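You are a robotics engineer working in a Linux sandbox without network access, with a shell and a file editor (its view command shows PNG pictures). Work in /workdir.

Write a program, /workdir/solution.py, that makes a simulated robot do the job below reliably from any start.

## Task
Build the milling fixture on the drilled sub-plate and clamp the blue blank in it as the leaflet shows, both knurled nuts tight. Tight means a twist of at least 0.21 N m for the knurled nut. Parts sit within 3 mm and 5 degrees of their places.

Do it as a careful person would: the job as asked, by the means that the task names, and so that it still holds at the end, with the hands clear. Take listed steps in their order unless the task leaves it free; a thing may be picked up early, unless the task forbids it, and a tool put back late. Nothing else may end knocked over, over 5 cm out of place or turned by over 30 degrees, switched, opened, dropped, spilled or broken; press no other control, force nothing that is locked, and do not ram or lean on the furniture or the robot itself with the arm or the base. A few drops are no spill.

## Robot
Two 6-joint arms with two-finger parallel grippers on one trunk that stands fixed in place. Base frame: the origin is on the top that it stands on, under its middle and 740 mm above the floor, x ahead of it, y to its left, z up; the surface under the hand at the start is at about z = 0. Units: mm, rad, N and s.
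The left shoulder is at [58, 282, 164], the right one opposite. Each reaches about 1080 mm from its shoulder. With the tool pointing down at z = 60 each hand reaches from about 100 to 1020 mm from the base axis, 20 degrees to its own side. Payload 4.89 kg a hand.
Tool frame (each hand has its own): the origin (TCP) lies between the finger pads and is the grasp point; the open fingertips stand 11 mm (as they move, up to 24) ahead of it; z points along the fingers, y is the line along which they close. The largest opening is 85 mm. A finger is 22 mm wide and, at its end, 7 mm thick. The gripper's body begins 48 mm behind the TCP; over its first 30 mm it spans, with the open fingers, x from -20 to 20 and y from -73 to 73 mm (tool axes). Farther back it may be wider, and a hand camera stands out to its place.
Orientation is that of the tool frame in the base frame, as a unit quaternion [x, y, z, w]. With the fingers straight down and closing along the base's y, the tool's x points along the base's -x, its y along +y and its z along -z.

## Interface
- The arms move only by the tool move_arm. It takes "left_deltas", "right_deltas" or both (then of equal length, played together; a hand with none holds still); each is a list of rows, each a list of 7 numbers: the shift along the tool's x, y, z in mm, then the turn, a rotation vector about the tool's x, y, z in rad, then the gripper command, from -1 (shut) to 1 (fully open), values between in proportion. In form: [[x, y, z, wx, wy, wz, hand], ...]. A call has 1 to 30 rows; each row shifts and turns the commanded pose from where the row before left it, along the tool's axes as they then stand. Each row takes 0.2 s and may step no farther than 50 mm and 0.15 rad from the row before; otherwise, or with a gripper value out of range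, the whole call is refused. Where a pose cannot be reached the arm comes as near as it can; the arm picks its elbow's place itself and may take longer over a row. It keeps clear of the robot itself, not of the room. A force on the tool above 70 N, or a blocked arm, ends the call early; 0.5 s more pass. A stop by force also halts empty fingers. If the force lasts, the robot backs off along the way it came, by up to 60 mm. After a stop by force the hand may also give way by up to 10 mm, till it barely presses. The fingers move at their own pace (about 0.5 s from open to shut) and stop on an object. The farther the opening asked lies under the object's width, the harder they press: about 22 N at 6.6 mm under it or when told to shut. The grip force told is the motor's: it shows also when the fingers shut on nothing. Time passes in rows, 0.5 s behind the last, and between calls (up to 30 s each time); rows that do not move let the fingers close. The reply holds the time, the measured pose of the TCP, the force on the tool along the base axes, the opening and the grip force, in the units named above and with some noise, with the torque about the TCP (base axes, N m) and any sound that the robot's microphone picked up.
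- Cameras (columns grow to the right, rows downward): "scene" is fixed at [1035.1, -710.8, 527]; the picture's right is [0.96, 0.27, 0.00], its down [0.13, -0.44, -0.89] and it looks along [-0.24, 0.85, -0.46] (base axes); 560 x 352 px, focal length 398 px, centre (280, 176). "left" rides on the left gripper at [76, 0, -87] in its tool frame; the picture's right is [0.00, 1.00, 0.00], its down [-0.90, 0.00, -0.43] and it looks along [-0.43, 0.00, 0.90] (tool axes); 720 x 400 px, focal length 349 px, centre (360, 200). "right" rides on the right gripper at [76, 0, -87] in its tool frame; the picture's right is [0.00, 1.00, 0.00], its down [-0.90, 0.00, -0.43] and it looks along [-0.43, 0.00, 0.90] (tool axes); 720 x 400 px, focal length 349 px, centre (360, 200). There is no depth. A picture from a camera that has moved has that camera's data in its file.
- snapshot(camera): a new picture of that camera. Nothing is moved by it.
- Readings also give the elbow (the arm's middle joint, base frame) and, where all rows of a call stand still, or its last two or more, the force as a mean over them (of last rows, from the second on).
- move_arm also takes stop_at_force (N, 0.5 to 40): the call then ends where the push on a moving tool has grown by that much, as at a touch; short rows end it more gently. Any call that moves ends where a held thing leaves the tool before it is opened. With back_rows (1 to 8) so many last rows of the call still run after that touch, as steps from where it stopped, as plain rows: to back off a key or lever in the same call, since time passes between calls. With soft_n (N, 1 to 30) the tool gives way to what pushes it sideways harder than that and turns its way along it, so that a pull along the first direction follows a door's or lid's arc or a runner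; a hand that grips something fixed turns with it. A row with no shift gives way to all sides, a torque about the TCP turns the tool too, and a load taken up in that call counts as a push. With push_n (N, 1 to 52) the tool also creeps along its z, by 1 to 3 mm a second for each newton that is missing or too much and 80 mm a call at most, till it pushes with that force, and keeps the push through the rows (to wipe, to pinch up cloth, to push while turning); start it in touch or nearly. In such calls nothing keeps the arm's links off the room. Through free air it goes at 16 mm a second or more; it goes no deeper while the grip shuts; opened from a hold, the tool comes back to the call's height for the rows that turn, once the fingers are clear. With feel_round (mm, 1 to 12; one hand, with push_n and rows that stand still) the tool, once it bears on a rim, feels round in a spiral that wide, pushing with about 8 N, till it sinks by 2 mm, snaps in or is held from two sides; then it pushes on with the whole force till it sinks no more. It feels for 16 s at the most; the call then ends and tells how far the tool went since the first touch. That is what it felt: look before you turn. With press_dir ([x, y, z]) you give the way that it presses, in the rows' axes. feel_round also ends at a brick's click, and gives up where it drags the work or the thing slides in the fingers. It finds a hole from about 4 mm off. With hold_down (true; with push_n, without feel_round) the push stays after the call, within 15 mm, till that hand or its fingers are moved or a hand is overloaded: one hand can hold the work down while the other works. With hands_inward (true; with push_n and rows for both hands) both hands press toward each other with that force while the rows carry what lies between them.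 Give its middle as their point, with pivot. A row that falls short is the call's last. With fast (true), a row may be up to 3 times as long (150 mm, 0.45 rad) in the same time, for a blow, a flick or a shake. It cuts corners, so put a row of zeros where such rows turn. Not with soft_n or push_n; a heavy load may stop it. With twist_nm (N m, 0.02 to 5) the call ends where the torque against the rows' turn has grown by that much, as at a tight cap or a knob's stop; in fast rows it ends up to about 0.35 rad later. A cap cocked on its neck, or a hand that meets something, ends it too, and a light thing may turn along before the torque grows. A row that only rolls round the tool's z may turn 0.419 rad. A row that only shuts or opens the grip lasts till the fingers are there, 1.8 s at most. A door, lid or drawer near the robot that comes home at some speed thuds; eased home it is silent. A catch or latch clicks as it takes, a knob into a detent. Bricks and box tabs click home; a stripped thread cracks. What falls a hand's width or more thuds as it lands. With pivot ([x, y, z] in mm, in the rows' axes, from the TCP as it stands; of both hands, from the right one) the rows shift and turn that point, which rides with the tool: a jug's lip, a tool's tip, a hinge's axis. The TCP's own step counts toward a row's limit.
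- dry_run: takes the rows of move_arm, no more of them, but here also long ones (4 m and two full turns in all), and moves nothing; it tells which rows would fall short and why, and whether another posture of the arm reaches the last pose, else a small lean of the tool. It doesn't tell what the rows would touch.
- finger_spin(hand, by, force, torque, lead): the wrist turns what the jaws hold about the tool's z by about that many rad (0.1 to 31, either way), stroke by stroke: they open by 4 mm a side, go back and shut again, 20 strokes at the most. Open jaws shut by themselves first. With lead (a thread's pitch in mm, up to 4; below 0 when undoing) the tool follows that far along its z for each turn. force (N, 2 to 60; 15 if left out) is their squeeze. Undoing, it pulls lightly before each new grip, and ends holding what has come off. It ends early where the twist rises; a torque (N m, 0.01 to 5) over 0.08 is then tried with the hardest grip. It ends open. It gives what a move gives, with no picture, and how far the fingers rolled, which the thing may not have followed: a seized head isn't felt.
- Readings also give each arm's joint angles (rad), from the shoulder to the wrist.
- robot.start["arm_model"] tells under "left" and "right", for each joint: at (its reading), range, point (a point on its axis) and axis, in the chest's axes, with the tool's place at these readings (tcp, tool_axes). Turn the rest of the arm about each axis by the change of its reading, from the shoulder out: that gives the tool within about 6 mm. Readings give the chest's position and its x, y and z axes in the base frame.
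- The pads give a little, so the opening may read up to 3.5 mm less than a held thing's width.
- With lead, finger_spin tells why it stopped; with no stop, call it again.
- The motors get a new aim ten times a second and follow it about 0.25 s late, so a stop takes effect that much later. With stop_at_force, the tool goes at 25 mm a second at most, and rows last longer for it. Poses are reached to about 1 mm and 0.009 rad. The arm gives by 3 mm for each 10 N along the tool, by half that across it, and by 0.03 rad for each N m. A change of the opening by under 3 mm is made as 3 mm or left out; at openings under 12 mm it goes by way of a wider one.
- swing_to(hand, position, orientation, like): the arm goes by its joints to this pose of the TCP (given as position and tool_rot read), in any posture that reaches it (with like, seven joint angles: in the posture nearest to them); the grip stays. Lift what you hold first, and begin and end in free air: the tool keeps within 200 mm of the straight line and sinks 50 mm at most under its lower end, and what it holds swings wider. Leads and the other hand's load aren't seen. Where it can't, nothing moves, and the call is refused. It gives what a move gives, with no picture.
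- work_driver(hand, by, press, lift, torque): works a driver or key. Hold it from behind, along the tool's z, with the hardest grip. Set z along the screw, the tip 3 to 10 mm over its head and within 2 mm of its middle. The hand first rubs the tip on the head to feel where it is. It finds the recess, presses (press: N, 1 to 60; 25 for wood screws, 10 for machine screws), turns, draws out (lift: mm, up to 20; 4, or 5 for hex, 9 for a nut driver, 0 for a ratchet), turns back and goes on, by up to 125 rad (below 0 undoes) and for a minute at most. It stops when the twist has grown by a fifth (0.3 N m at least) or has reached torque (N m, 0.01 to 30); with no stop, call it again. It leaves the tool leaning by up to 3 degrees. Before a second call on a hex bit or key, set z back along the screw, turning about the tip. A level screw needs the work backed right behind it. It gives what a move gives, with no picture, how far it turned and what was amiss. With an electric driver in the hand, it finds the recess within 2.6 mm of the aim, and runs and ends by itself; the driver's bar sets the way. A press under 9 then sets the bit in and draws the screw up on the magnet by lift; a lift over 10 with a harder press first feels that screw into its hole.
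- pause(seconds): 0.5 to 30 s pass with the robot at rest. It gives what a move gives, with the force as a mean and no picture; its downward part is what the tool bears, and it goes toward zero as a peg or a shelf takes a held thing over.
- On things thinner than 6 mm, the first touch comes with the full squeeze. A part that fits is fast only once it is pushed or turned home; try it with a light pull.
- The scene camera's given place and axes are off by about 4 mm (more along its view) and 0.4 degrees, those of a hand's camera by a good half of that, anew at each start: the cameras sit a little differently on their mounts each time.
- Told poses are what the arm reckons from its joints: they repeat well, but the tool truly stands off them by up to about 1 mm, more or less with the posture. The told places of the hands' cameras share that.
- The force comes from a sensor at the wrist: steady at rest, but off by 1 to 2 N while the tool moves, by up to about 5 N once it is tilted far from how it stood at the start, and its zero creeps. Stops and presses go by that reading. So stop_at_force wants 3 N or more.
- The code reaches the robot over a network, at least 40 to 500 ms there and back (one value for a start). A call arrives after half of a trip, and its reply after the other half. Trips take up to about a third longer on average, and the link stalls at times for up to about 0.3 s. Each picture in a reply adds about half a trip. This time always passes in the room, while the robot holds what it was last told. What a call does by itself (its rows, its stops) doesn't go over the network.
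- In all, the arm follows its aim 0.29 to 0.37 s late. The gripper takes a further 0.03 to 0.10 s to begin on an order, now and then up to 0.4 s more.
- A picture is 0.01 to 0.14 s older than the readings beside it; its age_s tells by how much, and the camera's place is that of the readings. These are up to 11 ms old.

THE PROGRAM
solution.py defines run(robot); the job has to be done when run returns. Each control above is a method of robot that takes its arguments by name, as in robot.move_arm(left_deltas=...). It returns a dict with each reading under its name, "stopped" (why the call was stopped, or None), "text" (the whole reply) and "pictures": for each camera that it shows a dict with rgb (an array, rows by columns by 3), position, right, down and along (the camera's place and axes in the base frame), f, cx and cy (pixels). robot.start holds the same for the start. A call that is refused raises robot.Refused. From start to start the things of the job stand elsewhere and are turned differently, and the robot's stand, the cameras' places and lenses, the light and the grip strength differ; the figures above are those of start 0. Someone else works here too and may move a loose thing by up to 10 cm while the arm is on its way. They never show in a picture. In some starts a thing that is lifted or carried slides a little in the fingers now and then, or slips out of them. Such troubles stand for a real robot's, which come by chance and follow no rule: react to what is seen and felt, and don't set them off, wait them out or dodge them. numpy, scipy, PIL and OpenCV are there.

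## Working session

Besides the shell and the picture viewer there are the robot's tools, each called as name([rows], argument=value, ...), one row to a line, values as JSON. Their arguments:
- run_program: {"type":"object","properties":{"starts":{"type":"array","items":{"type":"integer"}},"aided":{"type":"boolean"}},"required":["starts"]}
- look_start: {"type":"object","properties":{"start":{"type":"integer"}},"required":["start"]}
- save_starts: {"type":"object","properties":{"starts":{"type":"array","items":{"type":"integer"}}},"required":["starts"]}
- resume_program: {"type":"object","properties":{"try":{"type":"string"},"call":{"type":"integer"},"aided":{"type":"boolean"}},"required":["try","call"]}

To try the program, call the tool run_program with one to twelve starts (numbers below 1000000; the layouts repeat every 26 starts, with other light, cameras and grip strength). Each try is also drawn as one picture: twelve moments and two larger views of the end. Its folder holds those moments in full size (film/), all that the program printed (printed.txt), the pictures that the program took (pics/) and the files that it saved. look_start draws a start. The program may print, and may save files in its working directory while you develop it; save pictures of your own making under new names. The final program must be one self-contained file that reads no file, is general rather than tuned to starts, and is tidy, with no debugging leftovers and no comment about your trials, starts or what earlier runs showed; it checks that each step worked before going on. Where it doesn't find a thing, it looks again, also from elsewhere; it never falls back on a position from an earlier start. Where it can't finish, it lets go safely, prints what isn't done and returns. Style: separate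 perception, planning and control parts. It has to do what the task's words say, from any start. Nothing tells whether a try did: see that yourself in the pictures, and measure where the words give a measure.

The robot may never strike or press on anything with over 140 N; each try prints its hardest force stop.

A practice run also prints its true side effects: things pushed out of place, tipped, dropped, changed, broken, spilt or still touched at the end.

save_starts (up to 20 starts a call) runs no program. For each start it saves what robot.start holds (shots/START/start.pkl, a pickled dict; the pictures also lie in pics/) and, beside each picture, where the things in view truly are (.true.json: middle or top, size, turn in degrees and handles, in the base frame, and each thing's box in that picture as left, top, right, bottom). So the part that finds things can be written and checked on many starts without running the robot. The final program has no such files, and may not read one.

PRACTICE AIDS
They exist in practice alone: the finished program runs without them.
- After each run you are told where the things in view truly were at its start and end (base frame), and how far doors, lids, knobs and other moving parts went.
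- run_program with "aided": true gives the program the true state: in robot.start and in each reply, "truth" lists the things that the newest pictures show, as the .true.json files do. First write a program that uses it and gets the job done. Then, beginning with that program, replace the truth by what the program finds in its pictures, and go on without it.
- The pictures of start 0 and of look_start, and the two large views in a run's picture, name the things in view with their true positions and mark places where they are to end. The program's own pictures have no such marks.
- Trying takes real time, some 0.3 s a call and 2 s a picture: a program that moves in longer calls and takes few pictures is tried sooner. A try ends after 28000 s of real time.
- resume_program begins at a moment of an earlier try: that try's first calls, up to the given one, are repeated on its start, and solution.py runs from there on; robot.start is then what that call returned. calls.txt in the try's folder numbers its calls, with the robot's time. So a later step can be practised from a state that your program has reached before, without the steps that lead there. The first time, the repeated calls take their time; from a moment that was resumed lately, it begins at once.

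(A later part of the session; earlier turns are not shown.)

```bash
cd /workdir && cat src/c_planning.py
```

```text
# ======================================================================================
# Planning
# ======================================================================================

ROLL_LIMIT = 2.85
NEEDED = np.array([5.0, 8.0, 0.7])       # least spare reach, arm clearance and hand clearance
WANTED = np.array([35.0, 30.0, 6.0])     # more than this brings no further benefit
STANDOFF = 55.0                          # the hand looks at a part from this far back
PAD = 11.0                               # half the width of a finger
TIP_ROOM = 1.5                           # the fingertips stay this far above what a part rests on
MOST_FALL = 4.5                          # a part may be let go this far above its seat
MOST_LEAN = deg(58)
FARTHEST = 1000.0                        # no part is moved farther ahead than this, toward the table's edge


def tool_pose(position, yaw, lean=0.0):
    """The tool pointing down, turned by yaw and leaning about its closing axis, camera side low."""
    return pose(position, turn((0, 0, yaw)) @ turn((0, -lean, 0)) @ TOOL_DOWN)


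def clearance(points, radii, obstacles, horizon=30.0):
    """For each row of spheres, the room to the table and to those obstacles that are within the horizon."""
    middles = points.mean(1)
    spans = points - middles[:, None]
    extents = (np.sqrt(np.einsum("...i,...i", spans, spans)) + radii).max(1)
    clear = (points[..., 2] - radii).min(1)
    for body in obstacles:
        near = body.distance(middles, extents, -np.inf) < horizon
        if near.any():
            clear[near] = np.minimum(clear[near], body.distance(points[near], radii, horizon).min(1))
    return clear


class Reach:
    """Closed-form model of one arm with its elbow up, for reach and clearance."""

    def __init__(self, start, side):
        model = start["arm_model"][side]
        base, shoulder, _, elbow, wrist, knuckle, roll = np.array(model["point"]) + start["chest position"]
        axes = unit(np.array(model["axis"]))
        self.base, self.outward = base, np.sign(base[1])
        self.upper, self.fore = (np.linalg.norm(np.cross(link, axes[1])) for link in (elbow - shoulder, wrist - elbow))
        self.upper_offset, self.fore_offset, self.hand_offset = (
            abs((point - base) @ axes[1]) for point in (shoulder, elbow, knuckle))
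        self.rest = tool_pose(base + (490, 30 * self.outward, 286), 0.0)
        self.neck = abs((roll - knuckle) @ axes[5])
        self.hand = abs((np.add(model["tcp"], start["chest position"]) - knuckle) @ axes[6])

    def solve(self, tools):
        """Spare reach, the wrist's roll and spheres round the links, for each tool pose."""
        along = tools[:, :3, 2]
        head = tools[:, :3, 3] - self.hand * along - self.base
        span = np.maximum(np.hypot(head[:, 0], head[:, 1]), self.hand_offset)
        heading = np.arctan2(head[:, 1], head[:, 0]) + self.outward * np.arcsin(self.hand_offset / span)
        ahead = np.stack([np.cos(heading), np.sin(heading), 0 * heading], 1)
        inward = self.outward * np.cross(ahead, UP)
        neck = self.outward * unit(np.cross(inward, along))
        wrist = head - self.neck * neck - self.hand_offset * inward
        length = np.linalg.norm(wrist, axis=1)
        cosine = (self.upper ** 2 + length ** 2 - self.fore ** 2) / (2 * self.upper * length)
        rise = np.arctan2(wrist[:, 2], (wrist * ahead).sum(1)) + np.arccos(np.clip(cosine, -1, 1))
        elbow = self.upper * (np.cos(rise)[:, None] * ahead + np.sin(rise)[:, None] * UP)
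        roll = np.arctan2(-(tools[:, :3, 1] * neck).sum(1), -(tools[:, :3, 0] * neck).sum(1))
        spare = np.min([self.upper + self.fore - length, length - 230, 300 * (ROLL_LIMIT - abs(roll))], axis=0)
        links = [(share * elbow + self.upper_offset * inward, 50 if share < 0.75 else 77)
                 for share in (0.25, 0.33, 0.41, 0.49, 0.57, 0.65, 0.73, 0.8, 0.87, 0.94, 1.0)]
        links += [((self.upper_offset + 20) * inward, 60)] + [(elbow + offset * inward, 66) for offset in (20, 55, 90)]
        links += [(elbow + share * (wrist - elbow) + self.fore_offset * inward, 62 - 14 * share)
                  for share in np.linspace(0, 1, 11)]
        links += [(wrist + offset * inward, 50) for offset in (-15, 50, 90, 130)]
        links += [(head - share * self.neck * neck, 48) for share in (0, 0.5, 1, 1.2)]
        centres = np.stack([centre for centre, _ in links], 1) + self.base
        return spare, roll, heading, centres, np.array([radius for _, radius in links], float)

    def margins(self, tools, gap, obstacles, load=None):
        """Spare reach, arm clearance and hand clearance (n x 3); load is a Body in the tool frame."""
        tools = np.asarray(tools)
        spare, _, _, centres, radii = self.solve(tools)
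        live = spare > -30
        fingers = finger_spheres(gap)
        if load is not None:
            fingers = np.vstack([fingers, np.pad(apply(load.pose, load.shape.skin), ((0, 0), (0, 1)))])
        result = np.stack([spare, 0 * spare - 1, 0 * spare - 1], 1)
        if live.any():
            result[live, 1] = clearance(centres[live], radii, obstacles)
            result[live, 2] = np.min([clearance(on_all(tools[live], spheres[:, :3]), spheres[:, 3], obstacles)
                                      for spheres in (PALM_SPHERES, fingers)], axis=0)
        return result

    def effort(self, tools, gap, obstacles, lift=0.0):
        """How awkward it is to work at each pose, coming and going; infinite where it cannot be done."""
        result = np.full(len(tools), np.inf)
        live = np.flatnonzero(np.all(self.margins(tools, gap, obstacles) >= NEEDED, axis=1))
        if len(live):
            tools = tools[live]
            ways = np.repeat(tools[:, None], 8, axis=1)
            shares = np.array([0.12, 0.35, 0.65, 1.0])
            ways[:, :4, :3, 3] -= STANDOFF * shares[:, None] * tools[:, None, :3, 2]
            ways[:, 4:, 2, 3] += np.maximum(6.0, lift * shares)
            least = self.margins(ways.reshape(-1, 4, 4), gap, obstacles).reshape(-1, 8, 3).min(1)
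            cramped = 3 - np.sqrt(np.clip((least - NEEDED) / (WANTED - NEEDED), 0, 1)).sum(1)
            lean, camera_low = np.arccos(np.clip(-tools[:, 2, 2], -1, 1)), np.maximum(-tools[:, 2, 0] - 0.1, 0)
            strain = 0.9 * lean + 0.2 * (lean > 0.05) + 1.5 * camera_low + 0.1 * abs(self.solve(tools)[1])
            result[live] = np.where(np.all(least >= NEEDED, axis=1), cramped + strain, np.inf)
        return result

    def coordinates(self, tool):
        """Position, lean vector and unwrapped yaw: straight lines in these keep the roll in range."""
        _, roll, heading, _, _ = self.solve(tool[None])
        lean = align(-UP, tool[:3, 2])
        yaw, guess = yaw_of(lean.T @ tool[:3, :3] @ TOOL_DOWN), heading[0] + roll[0]
        return np.array([*tool[:3, 3], *turn_vector(lean)[:2], guess + wrap(yaw - guess)])

    def line(self, start, goal, step=10.0, turn_step=0.05):
        """Evenly spaced poses after start, up to goal."""
        a, b = self.coordinates(start), self.coordinates(goal)
        count = int(max(np.linalg.norm(b[:3] - a[:3]) / step, np.linalg.norm(b[3:] - a[3:]) / turn_step)) + 1
        return [pose(c[:3], turn((c[3], c[4], 0)) @ turn((0, 0, c[5])) @ TOOL_DOWN)
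                for c in np.linspace(a, b, count + 1)[1:]]

    def route(self, start, goal, gap, obstacles, load=None, wanted=(2.0, 8.0, 9.0)):
        """Waypoints of a short, clear way to the goal, or None."""
        needed = np.minimum(wanted, self.margins([start, goal], gap, obstacles, load).min(0) - 0.5)

        def clear(a, b):
            poses = self.line(a, b)
            return all(np.all(self.margins(some, gap, obstacles, load) >= needed) for some in (poses[::5], poses))

        def exits(end):
            inward = unit((self.base - end[:3, 3]) * (1, 1, 0))
            spots = [shifted(end, height * UP + share * height * inward) for share in (0, 0.5, 1.2)
                     for height in (12, 25, 40, 60, 85, 120, 170, 230, 300) if end[2, 3] + height < 560]
            return [end] + [spot for spot in spots if clear(end, spot)]

        def length(stops):
            steps = np.diff([stop[:3, 3] for stop in stops], axis=0)
            return np.linalg.norm(steps, axis=1).sum()

        if clear(start, goal):
            return [goal]
        for first, last in sorted(itertools.product(exits(start), exits(goal)),
                                  key=lambda pair: length([start, *pair, goal])):
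            if clear(first, last):
                return [stop for stop in (first, last) if stop is not start and stop is not goal] + [goal]
        return None

    def any_route(self, start, goal, *hand):
        """A roomy way if there is one, else one that turns the hand at its rest, else a narrow one; or None."""
        rest = self.rest[:3, 3]
        for wanted in ((2.0, 8.0, 9.0), (0.0, 3.0, 3.0)):
            for stops in ([], [pose(rest, start[:3, :3]), pose(rest, goal[:3, :3])]):
                legs = [self.route(a, b, *hand, wanted) for a, b in itertools.pairwise([start, *stops, goal])]
                if all(legs):
                    return sum(legs, [])
        return None


# Where each part can be pinched: the middle of a pair of its faces (y is the closing line), their
# distance, and how long a stretch of them the pads should cover.
ENDWISE = np.array([[0.0, 0, 1], [1, 0, 0], [0, 1, 0]])
CHEEKS = {
    "button": [(pose((0, 0, 6)), 16, 12), (pose((0, 0, 0), ENDWISE), 24, 7)],
    "pin": [(pose((0, 0, 5)), 16, 10), (pose((0, 0, 8), ENDWISE), 40, 7), (pose((0, 0, 18)), 10, 12)],
    "post": [(pose((0, 0, 24)), 20, 24), (pose((0, 0, 15.5), ENDWISE), 55, 7)],
    "blank": [(pose((0, 0, 14)), 54, 20), (pose((0, 0, 12), ENDWISE), 24, 20)],
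    "strap": [(pose((-6, 0, 6)), 26, 12), (pose((-6, 0, 6), ENDWISE), 12, 12)],
    "washer": [(pose((0, 0, 4)), 23, 8)],
    "nut": [(pose((0, 0, 11.5)), 30, 13)],
}
ON_ITS_SIDE = turn((0, -np.pi / 2, 0))


def opening(width):
    return width + (8.0 if width < 21 else 11.0)


def rest_level(kind, frame):
    """The height of what a part rests on; an upright peg rests on its shoulder."""
    return frame[2, 3] if frame[2, 2] > 0.995 else apply(frame, SHAPES[kind].corners)[:, 2].min()


def tip_height(tools, widths):
    """The height of the fingertips' lowest corner."""
    return tools[..., 2, 3] + fingertip(widths) * tools[..., 2, 2] - PAD * abs(tools[..., 2, 0])


def pad_places(kind, cheeks, width, length, angle):
    """Tool poses that pinch a part from one direction, as (pose, weakness, whether it is the plain one).

    Besides the plain grip there are a higher one, two to the sides, and those that let the
    fingertips clear the table both before and after the part is turned over by a quarter.
    """
    aim, spots = cheeks @ tool_pose((0, 0, 0), 0, angle), grid(14, 0.5, (1, 0, 0), (0, 0, 1))

    def under_pad(points, margin=0.0):
        return (abs(spots[:, None, 0] - points[:, 0]) < PAD + margin) & (spots[:, None, 2] + margin > points[:, 2])

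    patch = [(x, 0, z * length) for x in (-3, 0, 3) for z in np.linspace(-0.48, 0.48, 25)]
    skin = apply(inverse(aim), SHAPES[kind].skin)
    cover = length * under_pad(apply(inverse(aim) @ cheeks, patch)).mean(1)
    cover[under_pad(skin[abs(skin[:, 1]) > width / 2 + 0.6], 1.0).any(1)] = 0.0
    tools = np.repeat(aim[None], len(spots), axis=0)
    tools[:, :3, 3] = apply(aim, spots - fingertip(width) * UP)
    rests = [pose(rotation=turn((0, quarter * np.pi / 2, 0)) @ cheeks[:3, :3].T) for quarter in range(4)]
    rooms = [tip_height(rest @ tools, width) - rest_level(kind, rest) - TIP_ROOM
             for rest in rests if (rest @ aim)[2, 2] < -np.cos(MOST_LEAN)]
    found = {}
    for room, *others in itertools.permutations(rooms):
        variants = [(room >= 0, 0), (room >= 3.5, 0), (room >= 0, -6), (room >= 0, 6)]
        variants += [((room >= 0) & (other >= -fall), 0) for other in others for fall in (0, MOST_FALL - 0.5)]
        for rank, (allowed, side) in enumerate(variants):
            merit = np.where(allowed, cover, -99) - 0.05 * (spots[:, 0] - side) ** 2 - 0.03 * abs(spots[:, 2] - 7)
            best = merit.argmax()
            if allowed[best] and cover[best] > 4.0:
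                weakness = 3 * max(0.0, 1 - cover[best] / min(length, 12)) + 0.5 * (rank > 0)
                found.setdefault(best, (tools[best], weakness, rank == 0))
    return found.values()


@dataclass
class Grips:
    """Ways to hold one kind of part: tool poses in the part's frame, with their properties."""
    tools: np.ndarray
    widths: np.ndarray
    weakness: np.ndarray
    plain: np.ndarray


@cache
def grips(kind):
    """All grips on a part; a round one is only approached from the side of its x axis."""
    found = []
    for (rank, (cheeks, width, length)), flip in itertools.product(enumerate(CHEEKS[kind]), (0, np.pi)):
        for angle in deg(np.arange(-180, 180, 7.5)):
            for tool, weakness, plain in pad_places(kind, cheeks, width, length, angle):
                tool = tool @ flat_pose(0, 0, 0, flip)
                palm = SHAPES[kind].distance(apply(tool, PALM_SPHERES[:, :3])) - PALM_SPHERES[:, 3]
                if palm.min() > 1 and (kind in BLOCKS or tool[0, 2] < 1e-6):
                    found.append((tool, width, weakness, plain and rank == 0))
    return Grips(*map(np.array, zip(*found)))


def alike(kind, frame):
    """The poses that are as good as this one because of the part's symmetry."""
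    count = 2 if kind == "blank" else 24 if kind != "strap" and is_upright(frame) else 1
    return np.array([frame @ flat_pose(0, 0, 0, 2 * np.pi * i / count) for i in range(count)])


def clearing_height(kind, frame, obstacles):
    """How far a part is raised straight up to come well clear of where it rests."""
    heights = np.arange(14.0, 90.0, 2.0)
    return heights[np.argmax(support_gap(SHAPES[kind], [raised(frame, h) for h in heights], obstacles) > 11)]


def distrust(tools, shunned):
    """A cost for being like the hand poses that have already failed."""
    return sum(3 * (np.linalg.norm(tools[..., :3, 3] - tool[:3, 3], axis=-1) < 45)
               * np.exp(8 * ((tools[..., :3, :3] * tool[:3, :3]).sum((-1, -2)) - 3)) for tool in shunned)


@dataclass
class Option:
    """An arm among obstacles, where some leaflet stands may first have to be slid to other poses."""
    arm: object
    obstacles: list
    slides: dict

    def costs(self, kind, frame, wanted, shunned):
        """For each wanted grip: the cost of picking and of placing here, and the part's pose for it."""
        table, frames = grips(kind), alike(kind, frame)
        tools = frames[:, None] @ table.tools
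        fall = np.maximum(rest_level(kind, frame) + TIP_ROOM - 0.4 - tip_height(tools, table.widths), 0)
        tools[..., 2, 3] += fall
        live = wanted & (tools[..., 2, 2] < -np.cos(MOST_LEAN)) & (abs(tools[..., 2, 1]) < 0.72) & (fall < MOST_FALL)
        cost, lift = np.full(live.shape, np.inf), clearing_height(kind, frame, self.obstacles)
        for width in set(table.widths[live.any(0)]):
            some = live & (table.widths == width)
            cost[some] = self.arm.reach.effort(tools[some], opening(width), self.obstacles, lift)
        cost += distrust(tools, shunned)
        best = cost.argmin(0), np.arange(len(wanted))
        return np.where(fall[best] > 0, np.inf, cost[best]), cost[best] + 0.3 * fall[best], frames[best[0]]


@dataclass
class Move:
    """One move of a part from start to goal, with the hand's pose in the part's frame."""
    option: Option
    grip: np.ndarray
    width: float
    start: np.ndarray
    goal: np.ndarray
    cost: float
    manner: str = "carry"


def grips_at_goal(kind):
    """Which grips serve at a part's final place: a nut is turned about the tool's axis."""
    tools = grips(kind).tools
    return (kind != "nut") | ((tools[:, 2, 2] < -0.999) & (abs(tools[:, 0, 3]) < 0.1))


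def plan_move(options, kind, source, goal, stops=(), plain=True, shunned=()):
    """The first of the cheapest chain of moves from source to goal, by way of stops; or None."""
    table = grips(kind)
    wanted = table.plain | (not plain)

    def costs(frame, wanted):
        return [np.array(column) for column in
                zip(*(option.costs(kind, frame, some, shunned) for option, some in zip(options, wanted)))]

    first, _, starts = costs(source, [wanted] * len(options))
    if np.isinf(first).all():
        return None
    wanted = [wanted] * len(options) if stops else np.isfinite(first)
    places = [costs(goal, wanted & grips_at_goal(kind))] + [costs(stop, wanted) for stop in stops]
    picks, puts, ends = map(np.array, zip(*places))
    toll = 4.0 + table.weakness + [[2.0 * len(option.slides)] for option in options]
    to_go = np.array([0.0] + [np.inf] * len(stops))
    for _ in range(4):
        onward = puts + toll + to_go[:, None, None]
        to_go = np.minimum(to_go, (picks + onward.min(0)).min((1, 2)))
    total = first + onward
    place, option, grip = np.unravel_index(total.argmin(), total.shape)
    if np.isinf(total.min()):
        return None
    return Move(options[option], table.tools[grip], table.widths[grip], starts[option, grip], ends[place, option, grip],
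                total.min())


def free_spots(kind, near, obstacles, count=11):
    """Some points on the table, well spread, where a part has room; the nearest first."""
    points = np.array([(x, y, 0.0) for x in range(665, 950, 20) for y in range(-340, 470, 20)])
    room = np.min([body.distance(points + 10 * UP, horizon=120.0) for body in obstacles], axis=0)
    points, spots = points[room > SHAPES[kind].radius + 22], []
    for point in points[np.argsort(np.linalg.norm(points[:, :2] - near[:2], axis=1))]:
        if len(spots) < count and all(np.linalg.norm(point - spot) > 95 for spot in spots):
            spots.append(point)
    return spots


def table_stops(kind, spots, attitude):
    """Poses in which a part can be set down at these spots in an attitude, if it can rest like that."""
    up = attitude[2, 2]
    if kind in PEGS and (up > 0.5 or up < -0.5 and kind != "button") or kind == "washer" and abs(up) < 0.5:
        return []
    rest = pose(rotation=attitude)
    rest = shifted(rest, -apply(rest, SHAPES[kind].middle) * (1, 1, 0) - rest_level(kind, rest) * UP)
    yaws = np.arange(0, 180 if kind == "blank" else 360, 36) if kind in BLOCKS or abs(up) < 0.5 else [0]
    return [flat_pose(*spot, deg(yaw)) @ rest for spot in spots for yaw in yaws]


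def slides_freely(shape, start, end, obstacles, margin):
    """Whether a part can be slid over the table from one pose to the other."""
    shift, angle = end[:3, 3] - start[:3, 3], wrap(yaw_of(end) - yaw_of(start))
    frames = np.array([nudged(start, share * np.array([*shift, 0, 0, angle])) for share in np.linspace(0, 1, 12)])
    points = on_all(frames, shape.skin)
    for body in obstacles:
        clear = body.distance(points).min(1)
        if clear.min() < min(margin, clear[0] - 0.5):
            return False
    return True


PRESSES = {"blank": (0.0, 70.0), "strap": (-10.0, 40.0)}      # where along the part, and the fingers' gap


def presses(kind, frame):
    """Tool poses, in a flat part's frame, that set both open fingertips on its top face."""
    along, gap = PRESSES[kind]
    top = (*apply(frame, (along, 0, 0))[:2], apply(frame, SHAPES[kind].corners)[:, 2].max())
    return np.array([inverse(frame) @ tool_pose(top, yaw_of(frame) + deg(side + skew), lean)
                     @ pose((-PAD * np.sign(lean), 0, -fingertip(gap)))
                     for lean in deg([0, 12, 22, 30, 36, 44, -22, -36, -44, -52])
                     for side in (-90, 90) for skew in np.array([-1, -0.5, 0, 0.5, 1]) * SHAPES[kind].high[1]])


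def plan_drag(option, kind, source, goal):
    """How to slide a flat part under two fingertips to a spot from which it can go to its goal, or None."""
    reach, shape, table, gap = option.arm.reach, SHAPES[kind], grips(kind), PRESSES[kind][1]
    held = presses(kind, source)
    pressing = reach.effort(source @ held, gap, option.obstacles) + abs(held[:, 1, 1])
    placing = option.costs(kind, goal, table.plain, ())[1]
    if np.isinf(pressing).all() or np.isinf(placing).all():
        return None
    moves = sorted((np.linalg.norm(shift) / 120 + 3 * abs(angle), (*shift, 0, 0, angle))
                   for shift in grid(220, 20) for angle in deg([0, 15, -15, 30, -30, 45, -45])
                   if shift[0] <= max(0.0, FARTHEST - source[0, 3]) and shift.any())
    spots = np.array([nudged(source, np.array(move)) for _, move in moves])
    spare = np.max([reach.solve(spots @ turned @ grip)[0] for turned in alike(kind, np.eye(4))
                    for grip in table.tools[np.isfinite(placing)]], axis=0)
    roomy = (pair for pair in itertools.compress(zip(moves, spots), spare > 25)
             if support_gap(shape, [raised(pair[1], 30.0), pair[1]], option.obstacles)[0] > 20
             and slides_freely(shape, source, pair[1], option.obstacles, 9.0))
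    best = None
    for (cost, _), spot in itertools.islice(roomy, 150):
        cost += (option.costs(kind, spot, np.isfinite(placing), ())[0] + placing).min()
        if cost < (best.cost if best else np.inf):
            effort = pressing + reach.effort(spot @ held, gap, option.obstacles)
            if np.isfinite(effort.min()):
                best = Move(option, held[effort.argmin()], gap, source, spot, cost, "drag")
    return best


def drag_path(start, goal):
    """Poses of a dragged part; it follows a turn only while it also slides, so long turns go in circles."""
    shift, angle = goal[:3, 3] - start[:3, 3], wrap(yaw_of(goal) - yaw_of(start))
    circles = int(np.ceil(max(0.0, 400 * abs(angle) - np.linalg.norm(shift)) / 30))
    count = int(np.linalg.norm(shift) / 4) + 10 * circles + 1
    path = []
    for share in np.linspace(0, 1, count + 1)[1:]:
        phase = 2 * np.pi * circles * share
        wobble = 5.0 * (np.sin(phase) * np.cross(UP, unit(shift)) + (1 - np.cos(phase)) * unit(shift))
        path.append(nudged(start, np.array([*(share * shift + wobble), 0, 0, share * angle])))
    return path


SHOVE_GAP = 2.0


def shove_shifts(part, obstacles):
    """Level shifts that nothing is in the way of; first those that end in the open or tip the part flat."""
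    points, start = apply(part.pose, part.shape.skin), raised(part.pose, 1.5)
    axis = part.pose[:3, 2 if abs(part.pose[2, 2]) < 0.7 else 0]
    ways = [turn((0, 0, angle)) @ unit(axis * (1, 1, 0)) for angle in np.arange(16) * np.pi / 8]

    def awkwardness(shift):
        room = min(body.distance((points + shift) * (1, 1, 0) + 10 * UP).min() for body in obstacles)
        tips = np.ptp(points[:, 2]) > 1.55 * np.ptp(points @ unit(shift))
        return np.linalg.norm(shift) + 0.5 * max(0.0, part.middle[0] + shift[0] - 850) - 3 * min(room, 30.0) - 80 * tips

    return sorted((shift for length in (30, 60, 90) for shift in length * np.array(ways)
                   if part.middle[0] + shift[0] < max(FARTHEST, part.middle[0])
                   and slides_freely(part.shape, start, shifted(start, shift), obstacles, 0.5)), key=awkwardness)


def plan_shove(option, part, shift, manner, shunned):
    """How to push a part near its top with the side of the shut fingers, or drag it under them; or None."""
    reach, way, fingers = option.arm.reach, unit(shift), finger_spheres(SHOVE_GAP)
    offsets = np.outer((0, -7, 7), np.cross(UP, way)) if manner == "push" else np.outer((0, 5, 9, 13), way)
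    choices = [(offset, deg(yaw), deg(lean)) for offset in offsets for yaw in range(0, 360, 30)
               for lean in range(-45, 31, 15) if lean == 0 or np.linalg.norm(offset) < 10]
    tools = np.array([tool_pose(part.middle + offset, np.arctan2(way[1], way[0]) + yaw, lean)
                      @ pose((-PAD * np.sign(lean), 0, -fingertip(SHOVE_GAP))) for offset, yaw, lean in choices])
    back, room, touched = UP, 0.0, []
    if manner == "push":
        section = part.middle + grid(part.shape.radius, 1.0, way, UP)
        level = max(section[part.distance(section) < 0, 2].max() - 6.0, rest_level(part.kind, part.pose) + 2.5)
        tools[:, 2, 3] += level - part.middle[2]
        back, room, touched = -way, 4.0, [part]
    close = np.arange(len(tools))
    while len(close):
        close = close[part.distance(on_all(tools[close], fingers[:, :3]), fingers[:, 3]).min(1) < room]
        tools[close, :3, 3] += back
    cost = reach.effort(tools, SHOVE_GAP, option.obstacles + touched) + distrust(tools, shunned)
    cost += [0.25 * np.linalg.norm(offset) for offset, _, _ in choices]
    for best in np.argsort(cost)[:np.isfinite(cost).sum()]:
        along = [shifted(tools[best], share * shift) for share in np.linspace(0.1, 1, 10)]
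        if np.all(reach.margins(along, SHOVE_GAP, option.obstacles) >= NEEDED):
            return Move(option, inverse(part.pose) @ tools[best], SHOVE_GAP, part.pose, shifted(part.pose, shift),
                        cost[best], manner)
    return None


STAND_GAP = 50.0


def plan_slide(reach, stand, goal, obstacles):
    """The hand's pose on the top edge of a leaflet stand, in its frame, for sliding it to its goal; or None."""
    down = unit(STAND_FOOT - STAND_TOP)
    held = np.array([pose(STAND_TOP, np.stack([side, np.cross(down, side), down], 1))
                     for side in (np.array([0.0, 1, 0]), np.array([0.0, -1, 0]))])
    effort = sum(reach.effort(end @ held, STAND_GAP, obstacles + [Body("stand", end)]) for end in (stand.pose, goal))
    if np.isinf(effort.min()) or not slides_freely(stand.shape, stand.pose, goal, obstacles, 10.0):
        return None
    return held[effort.argmin()]


def plan_view(reach, mount, start, point, distance, obstacles, earlier=(), yaws=deg(np.arange(-150, 151, 30))):
    """A handy tool pose that shows a point clear of the fingers, unlike the earlier views; or None."""
    ahead = apply(mount, unit(np.array([0, -0.14, 1])) * distance)
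    choices = np.array([(yaw, lean) for yaw in yaws for lean in deg([-18, -9, 0, 10, 20, 30])])
    tools = np.array([tool_pose(point, yaw, lean) @ pose(-ahead) for yaw, lean in choices])
    clear = np.all(reach.margins(tools, 85.0, obstacles) > (15, 15, 25), axis=1)
    cost = 0.3 * abs(choices[:, 0] - reach.coordinates(start)[5]) + 0.2 * abs(choices[:, 0]) + 2 * choices[:, 1]
    eyes = (tools @ mount)[:, :3, 3]
    if earlier:
        likeness = np.max([unit(eyes - point) @ unit(view.eye - point) for view in earlier], axis=0)
        cost -= 7 * np.minimum(np.arccos(np.minimum(likeness, 1)), 0.7)
        for body in obstacles:
            back = inverse(body.pose)
            if body.distance(point[None])[0] > 2:
                cost += 4 * body.shape.hides(apply(back, point), apply(back, eyes), 0.0)
    return tools[clear][cost[clear].argmin()] if clear.any() else None
```

```bash
cd /workdir && cat src/d_control.py && sed -n 1,260p src/e_job.py
```

```text
# ======================================================================================
# Control
# ======================================================================================

class Setback(Exception):
    """A step did not work out; it may be tried again after a new look."""


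class Arm:
    """One arm with its gripper and hand camera."""

    def __init__(self, robot, side):
        self.robot, self.side = robot, side
        self.reach = Reach(robot.start, side)
        self.error = np.eye(4)                  # takes the poses that this arm tells to the common frame
        self.read(robot.start)
        self.command = 1.0
        self.load, self.width = None, 0.0       # the held part, in the tool frame, and its width
        self.mount = inverse(self.tool) @ View(robot.start["pictures"][side]).told
        self.mount_error = np.eye(4)
        self.palette = None

    def read(self, reply):
        def own(name):
            return reply[f"{self.side}_{name}"]

        self.tool = self.error @ pose(own("position"), Rotation.from_quat(own("tool_rot")).as_matrix())
        self.gap, self.joints, self.stopped = own("finger_gap"), own("joint angles"), reply["stopped"]

    @property
    def height(self):
        return self.tool[2, 3]

    def correct(self, error):
        self.error, self.tool = error @ self.error, error @ self.tool

    def order(self, control, **arguments):
        try:
            self.read(control(**arguments))
        except self.robot.Refused as refusal:
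            raise Setback(f"the {self.side} arm refused: {refusal}") from refusal

    def look(self):
        picture = self.robot.snapshot(camera=self.side)["pictures"][self.side]
        view = View(picture, self.mount_error, gap=self.gap, palette=self.palette, arm_error=self.error)
        view.tool = self.tool = view.told @ inverse(self.mount)
        return view

    def play(self, poses, rest=2, **options):
        """Moves through the poses, one to a row, and rests. Returns whether it ran to its end."""
        steps = [inverse(a) @ b for a, b in zip([self.tool, *poses], poses)] + [np.eye(4)] * rest
        rows = [[*map(float, step[:3, 3]), *map(float, turn_vector(step[:3, :3])), self.command] for step in steps]
        for first in range(0, len(rows), 30):
            self.order(self.robot.move_arm, **{f"{self.side}_deltas": rows[first:first + 30]}, **options)
            if self.stopped:
                return False
        return True

    def follow(self, poses):
        if not self.play(poses):
            raise Setback(f"the {self.side} arm was stopped on its way: {self.stopped}")

    def go(self, goal, step=12.0, turn_step=0.07):
        self.follow(self.reach.line(self.tool, goal, step, turn_step))

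    def settle(self, goal):
        """Goes a short way, and corrects what the joints' play leaves over."""
        for _ in range(3):
            self.go(goal)
            miss = inverse(goal) @ self.tool
            if np.linalg.norm(miss[:3, 3]) < 0.7 and np.linalg.norm(turn_vector(miss[:3, :3])) < 0.012:
                break

    def travel(self, goal, obstacles, gap=None):
        """Goes to a pose by a clear route, gently if it carries something, and arrives with that gap."""
        if gap is not None and gap < self.gap - 3:
            self.open(gap)
        way = self.reach.any_route(self.tool, goal, self.gap, obstacles, self.load)
        if way is None:
            raise Setback(f"no clear way for the {self.side} arm")
        for stop in way:
            self.go(stop, *((24.0, 0.09) if self.load else (36.0, 0.13)))
        if gap is not None and abs(gap - self.gap) > 1:
            self.open(gap)

    def withdraw(self, obstacles):
        """Draws the empty hand back along its fingers, or upward if there is no room for that."""
        ways = [backed(self.tool, STANDOFF), raised(self.tool, 40.0), backed(self.tool, 25.0), raised(self.tool, 15.0)]
        free = np.all(self.reach.margins(ways, self.gap, obstacles) > 0, axis=1)
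        self.go(ways[free.argmax() if free.any() else -1], 8.0)

    def probe(self, goal, force=5.0):
        """Creeps toward a pose until it touches something. Returns how far short it stayed."""
        self.play(self.reach.line(self.tool, goal, 2.5), rest=1, stop_at_force=force)
        return float(np.linalg.norm(goal[:3, 3] - self.tool[:3, 3]))

    def feel_down(self, force=10.0, width=4.0):
        """Presses the held part down, feeling round for the hole if it bears on a rim."""
        down = [float(v) for v in -self.tool[2, :3]]
        self.play([], rest=4, push_n=force, feel_round=width, press_dir=down)

    def open(self, gap):
        self.command, self.load = float(np.clip(gap / 42.5 - 1, -1, 1)), None
        self.play([], rest=1)
        self.play([], rest=2)

    def shut(self, width):
        """Shuts the fingers. Returns whether they hold something of that width."""
        self.command, self.width = -1.0, width
        self.play([], rest=1)
        self.play([], rest=2)
        return self.holds()

    def holds(self):
        return max(1.0, self.width - 3.6) < self.gap < self.width + 2.0

    def roll(self, angle, **options):
        """Turns the tool about its own axis."""
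        count = int(abs(angle) / 0.14) + 1
        self.play([self.tool @ flat_pose(0, 0, 0, a) for a in np.linspace(0, angle, count + 1)[1:]], **options)

    def spin(self, torque, lead):
        """Runs a nut down by some turns and ends open. Returns whether the twist rose to that torque."""
        self.order(self.robot.finger_spin, hand=self.side, by=19.0, force=15.0, torque=torque, lead=lead)
        self.command, self.load = float(self.gap / 42.5 - 1), None
        return "rose to the torque" in (self.stopped or "")

    def unfold(self):
        """Rises clear of the table, and changes to the posture that the planner knows if need be."""
        self.play([raised(self.tool, h) for h in np.linspace(0, max(0.0, 450 - self.height), 12)[1:]])
        for ahead, aside, up in ((240, -90, 490), (140, -120, 540), (300, -40, 540), (240, 40, 490), (140, 180, 440)):
            if abs(self.joints[0]) < np.pi / 2 and self.joints[5] > 0:
                return
            position = self.reach.base + (ahead, aside * self.reach.outward, up)
            with suppress(Setback):
                self.order(self.robot.swing_to, hand=self.side, position=position.tolist(), orientation=[0, 1, 0, 0],
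                           like=[0, 0, 0, 1.5, 1.5, np.pi / 2, 0])


# ======================================================================================
# The job
# ======================================================================================

NUT_TORQUE, NUT_PITCH = 0.32, 1.25
ASIDE = -95.0           # a stand with its middle at this y is out of the left arm's way
MOST_MOVES = 16         # for one step of the leaflet
TABLE_SPOTS = [(850, 110), (900, 340), (700, 340), (970, 80), (850, 480), (700, 100), (650, 500)]
RACK_SPOTS = [(840, -190), (690, -150), (960, -140), (750, -340), (920, -340)]
STAND_SPOTS = [(540, 90), (230, 110)]
NEAR_SPOTS = [(520, 360), (520, -300), (520, 90)]

# The leaflet's steps: each part with its place in the plate's frame.
STEPS = ([("button", pose((*at, PLATE_TOP))) for at in BUTTON_HOLES]
         + [("pin", pose((*at, PLATE_TOP))) for at in PIN_HOLES]
         + [("post", pose((*at, PLATE_TOP))) for at in POST_HOLES]
         + [("blank", pose((0, 0, 36)))]
         + [("strap", flat_pose(*at, 60, np.pi * (at[0] > 0)) @ pose((-STRAP_STUD_HOLE, 0, 0))) for at in STUDS[::-1]]
         + [("washer", pose((*at, 72))) for at in STUDS[::-1]]
         + [("nut", pose((*at, 80))) for at in STUDS[::-1]])


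def sits_at(kind, frame, goal, above=2.5):
    """Whether a part at this pose counts as being at the goal."""
    angle = min(np.linalg.norm(turn_vector(like[:3, :3].T @ frame[:3, :3])) for like in alike(kind, goal))
    square = angle < deg(5) if kind in BLOCKS else frame[:3, 2] @ goal[:3, 2] > np.cos(deg(5))
    return square and apart(frame, goal) < 3.5 and -2.5 < frame[2, 3] - goal[2, 3] < above


def is_on_stud(part, goal):
    """Whether this is a nut that has been started on the stud at its goal."""
    return part.kind == "nut" and sits_at("nut", part.pose, goal, above=10.0)


class Workplace:
    """What is known of the things on the table, and the looking that keeps it true."""

    def __init__(self, robot):
        self.left, self.right = Arm(robot, "left"), Arm(robot, "right")
        self.active = self.left
        self.plate = self.rack = None
        self.stands = {}        # each leaflet stand, with the pose it was found in
        self.holes = []         # poses in which a peg stands in the rack or the plate
        self.loose = []         # parts that have been found but are not yet in their places
        self.latest = None      # the one of them that was found or set down last
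        self.placed = []
        self.steps = list(STEPS)

    def bodies(self, without=None):
        known = [self.plate, self.rack, *self.stands, *self.loose, *self.placed]
        return [body for body in known if body is not None and body is not without]

    def missing(self):
        return Counter(kind for kind, _ in self.steps) - Counter(part.kind for part in self.loose)

    def book(self, part):
        self.loose.append(part)
        self.latest = part
        return part

    def park(self, arm):
        if np.linalg.norm((arm.reach.rest - arm.tool)[:3, 3]) > 10:
            arm.travel(arm.reach.rest, self.bodies())

    def use(self, arm):
        """Gets the other arm out of this one's way."""
        self.park(self.right if arm is self.left else self.left)
        self.active = arm

    def view_of(self, point, distance, arms=None, **options):
        """A picture of a point by the first of these arms that can take one, or None."""
        for arm in arms or sorted((self.left, self.right), key=lambda arm: arm is not self.active):
            tool = plan_view(arm.reach, arm.mount, arm.tool, np.array(point), distance, self.bodies(), **options)
            if tool is not None:
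                self.use(arm)
                arm.travel(tool, self.bodies(), 85.0)
                arm.play([], rest=1)
                return arm.look()
        return None

    def views_of(self, spots, distance, arms=None, rounds=2):
        """Pictures of one spot after another, and then of each again from elsewhere."""
        taken = {spot: [] for spot in spots}
        for spot in spots * rounds:
            view = self.view_of(spot, distance, arms, earlier=taken[spot])
            if view:
                taken[spot].append(view)
                yield view

    # ---- the first look round

    def survey(self):
        for arm in (self.left, self.right):
            arm.unfold()
        self.survey_plate()
        sightings = [self.survey_stand(spot) for spot in STAND_SPOTS]
        self.calibrate(self.left)
        for stand, views in filter(None, sightings):
            for view in views:
                view.camera = view.told @ self.left.mount_error
            self.stands[stand] = stand.pose = refit_stand(views, stand.pose)[0]
        self.survey_loose()
        self.calibrate(self.right)
        self.survey_rack()

    def survey_plate(self):
        for distance in (620, 560):
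            for view in self.views_of(on_table(TABLE_SPOTS), distance, [self.left], 1):
                frame = find_plate(view)
                if frame is not None:
                    self.plate = Body("plate", frame)
                    return
        raise Setback("the sub-plate was not found")

    def survey_stand(self, spot):
        """Looks for a stand until two views agree on it. Returns it with the views that show it, or None."""
        sightings, agreed = [], []
        for view in self.views_of([(spot[0], spot[1] + aside, 130) for aside in (0, 90, -90)], 500, [self.left]):
            frame, quality = find_stand(view, self.bodies())
            if quality > GOOD_FIT:
                sightings.append((quality, frame, view))
                agreed = [sighting for sighting in sightings if is_near(sighting[1], frame, 30, deg(10))]
                if len(agreed) > 1:
                    break
        if not sightings:
            return None
        agreed = sorted(agreed if len(agreed) > 1 else sightings, key=lambda sighting: -sighting[0])[:len(agreed)]
        stand = Body("stand", agreed[0][1])
        self.stands[stand] = stand.pose
        return stand, [view for _, _, view in agreed]

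    def calibrate(self, arm):
        """Finds a camera's true mounting; the right arm is then matched to the left by the sub-plate."""
        toward = unit((self.plate.middle - arm.reach.base) * (1, 1, 0))
        heading = np.arctan2(toward[1], toward[0])
        views = [self.view_of(self.plate.middle - 45 * toward, distance, [arm], yaws=[heading + deg(yaw)])
                 for distance, yaw in ((360, 0), (260, 0), (260, 70), (260, -70))]
        views = [view for view in views if view]
        mount_error, frame, quality = calibrate(views, self.plate.pose, list(self.stands))
        if quality < GOOD_FIT:
            raise Setback(f"the {arm.side} camera could not be matched to the sub-plate")
        arm.mount_error, arm.palette = mount_error, Palette.around(views[0], frame)
        if arm is self.left:
            self.plate.pose = frame
        arm.correct(self.plate.pose @ inverse(frame))

    def survey_loose(self):
        """Looks over the table until every part that lies on it has been seen."""
        wanted = sorted(kind for kind, _ in STEPS if kind not in PEGS)
        fixed, found = [self.plate, *self.stands], []
        for view in self.views_of(on_table(TABLE_SPOTS), 400, [self.left], 1):
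            found += find_loose(view, fixed)
            self.loose = []
            for _, body in sorted(found, key=lambda item: -item[0]):
                if self.missing()[body.kind] and all(apart(body.pose, other.pose) > 18 for other in self.loose):
                    self.loose.append(body)
            if sorted(body.kind for body in self.loose) == wanted:
                return

    def survey_rack(self):
        self.rack = next(filter(None, map(find_rack, self.views_of(on_table(RACK_SPOTS), 380, [self.right]))), None)
        if self.rack is None:
            raise Setback("the rack was not found")
        counts, pegs = Counter(kind for kind, _ in STEPS if kind in PEGS), []
        for view in self.views_of([tuple(self.rack.middle)], 260, [self.right], 3):
            pegs = max(pegs, find_pegs(view, self.rack, counts), key=len)
            if len(pegs) == counts.total():
                break
        self.loose += pegs
        self.holes = [peg.pose for peg in pegs] + [self.plate.pose @ place for kind, place in STEPS if kind in PEGS]

    # ---- keeping track of the parts

    def sight(self, arm, part, span=6.0, yaw_span=deg(4)):
        """Updates a part's pose from the hand's camera. Returns whether it is about where it was."""
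        view, turns = arm.look(), part.kind in BLOCKS or not is_upright(part.pose)
        frame, quality = locate(view, part.kind, part.pose, self.bodies(part), span, yaw_span * turns)
        if quality < (0.42 if part.kind in BLOCKS else 0.27):
            return False
        if part.kind == "post" and post_seems_reversed([view], frame, self.bodies(part)) > 0.15:
            return False
        ray = unit(frame[:3, 3] - view.eye)
        grazing, ahead = np.clip((0.55 + ray[2]) / 0.3, 0, 1), unit(ray * (1, 1, 0))
        part.pose = shifted(frame, grazing * ((part.pose - frame)[:3, 3] @ ahead) * ahead)
        return True

    def sight_stand(self, stand):
        """Updates a leaflet stand's pose from the first of some views that shows it well."""
        for view in self.views_of([tuple(stand.middle)], 500, [self.left], 3):
            frame, quality = refit_stand([view], stand.pose)
            if quality < GOOD_FIT:
                frame, quality = find_stand(view, self.bodies(stand))
            if quality > GOOD_FIT and is_near(frame, stand.pose, 400, deg(45)):
                stand.pose = frame
                return

    def inspect(self, point, expected=False):
        """Looks at a point from several sides and books a missing part that lies there. Returns it."""
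        views, centres = [], []
        for _ in range(3):
            view = self.view_of(point, 270, earlier=views)
            if view:
                strays = [p for p in find_strays(view, self.bodies()) if np.linalg.norm(p - point) < 60]
                if not (strays or views or expected):
                    return None
                point = min(strays, key=lambda stray: np.linalg.norm(stray - point), default=point)
                views.append(view)
                centres.append(point)
        places = [*itertools.product(PEGS, self.holes), *((kind, self.plate.pose @ at) for kind, at in self.steps)]
        fits = []
        for first, centre in enumerate(centres if len(views) > 1 else ()):
            for kind in self.missing():
                guesses = [frame for name, frame in places if name == kind and apart(frame, pose(centre)) < 25]
                fits.append((kind, *identify(views[first:] + views[:first], kind, centre, self.bodies(), guesses)))
            if any(quality > GOOD_FIT for _, _, quality in fits):
                break
        for kind, frame, quality in sorted(fits, key=lambda fit: -fit[2]):
            if quality > (GOOD_FIT if kind in BLOCKS else FAIR_FIT):
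                return self.book(Body(kind, frame))
        return None

    def forget_moved(self, view):
        """Strikes off the loose parts that this view should show and does not."""
        for part in list(self.loose):
            others = self.bodies(part)
            shown = view.shows(apply(part.pose, part.shape.skin), others).mean() > 0.9
            close = part.distance(view.eye[None])[0] < 480
            if shown and close and locate(view, part.kind, part.pose, others, 4.0)[1] < 0.25:
                self.loose.remove(part)

    def search(self, near):
        """Looks for the missing parts, first round a point and then farther and farther from it."""
        spots = on_table([near[:2], *TABLE_SPOTS, *RACK_SPOTS, *NEAR_SPOTS])
        spots.sort(key=lambda spot: np.linalg.norm(np.subtract(spot, near)))
        dismissed = []
        for view in self.views_of(spots[:1] + spots, 380):
            self.forget_moved(view)
            for point in sorted(find_strays(view, self.bodies()), key=lambda point: np.linalg.norm(point - near)):
                known = sum(np.linalg.norm(point - other) < 30 for other in dismissed) > 1
                if is_over_table(point) and not known and not self.inspect(point):
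                    dismissed.append(point)
                if not self.missing():
                    return


def on_table(spots):
    return [(float(x), float(y), 0.0) for x, y in spots]


def is_over_table(point):
    return 380 < point[0] < 1100 and -500 < point[1] < 720


class Job(Workplace):
    """Builds the fixture step by step, and picks up again after a setback."""

    def __init__(self, robot):
        super().__init__(robot)
```

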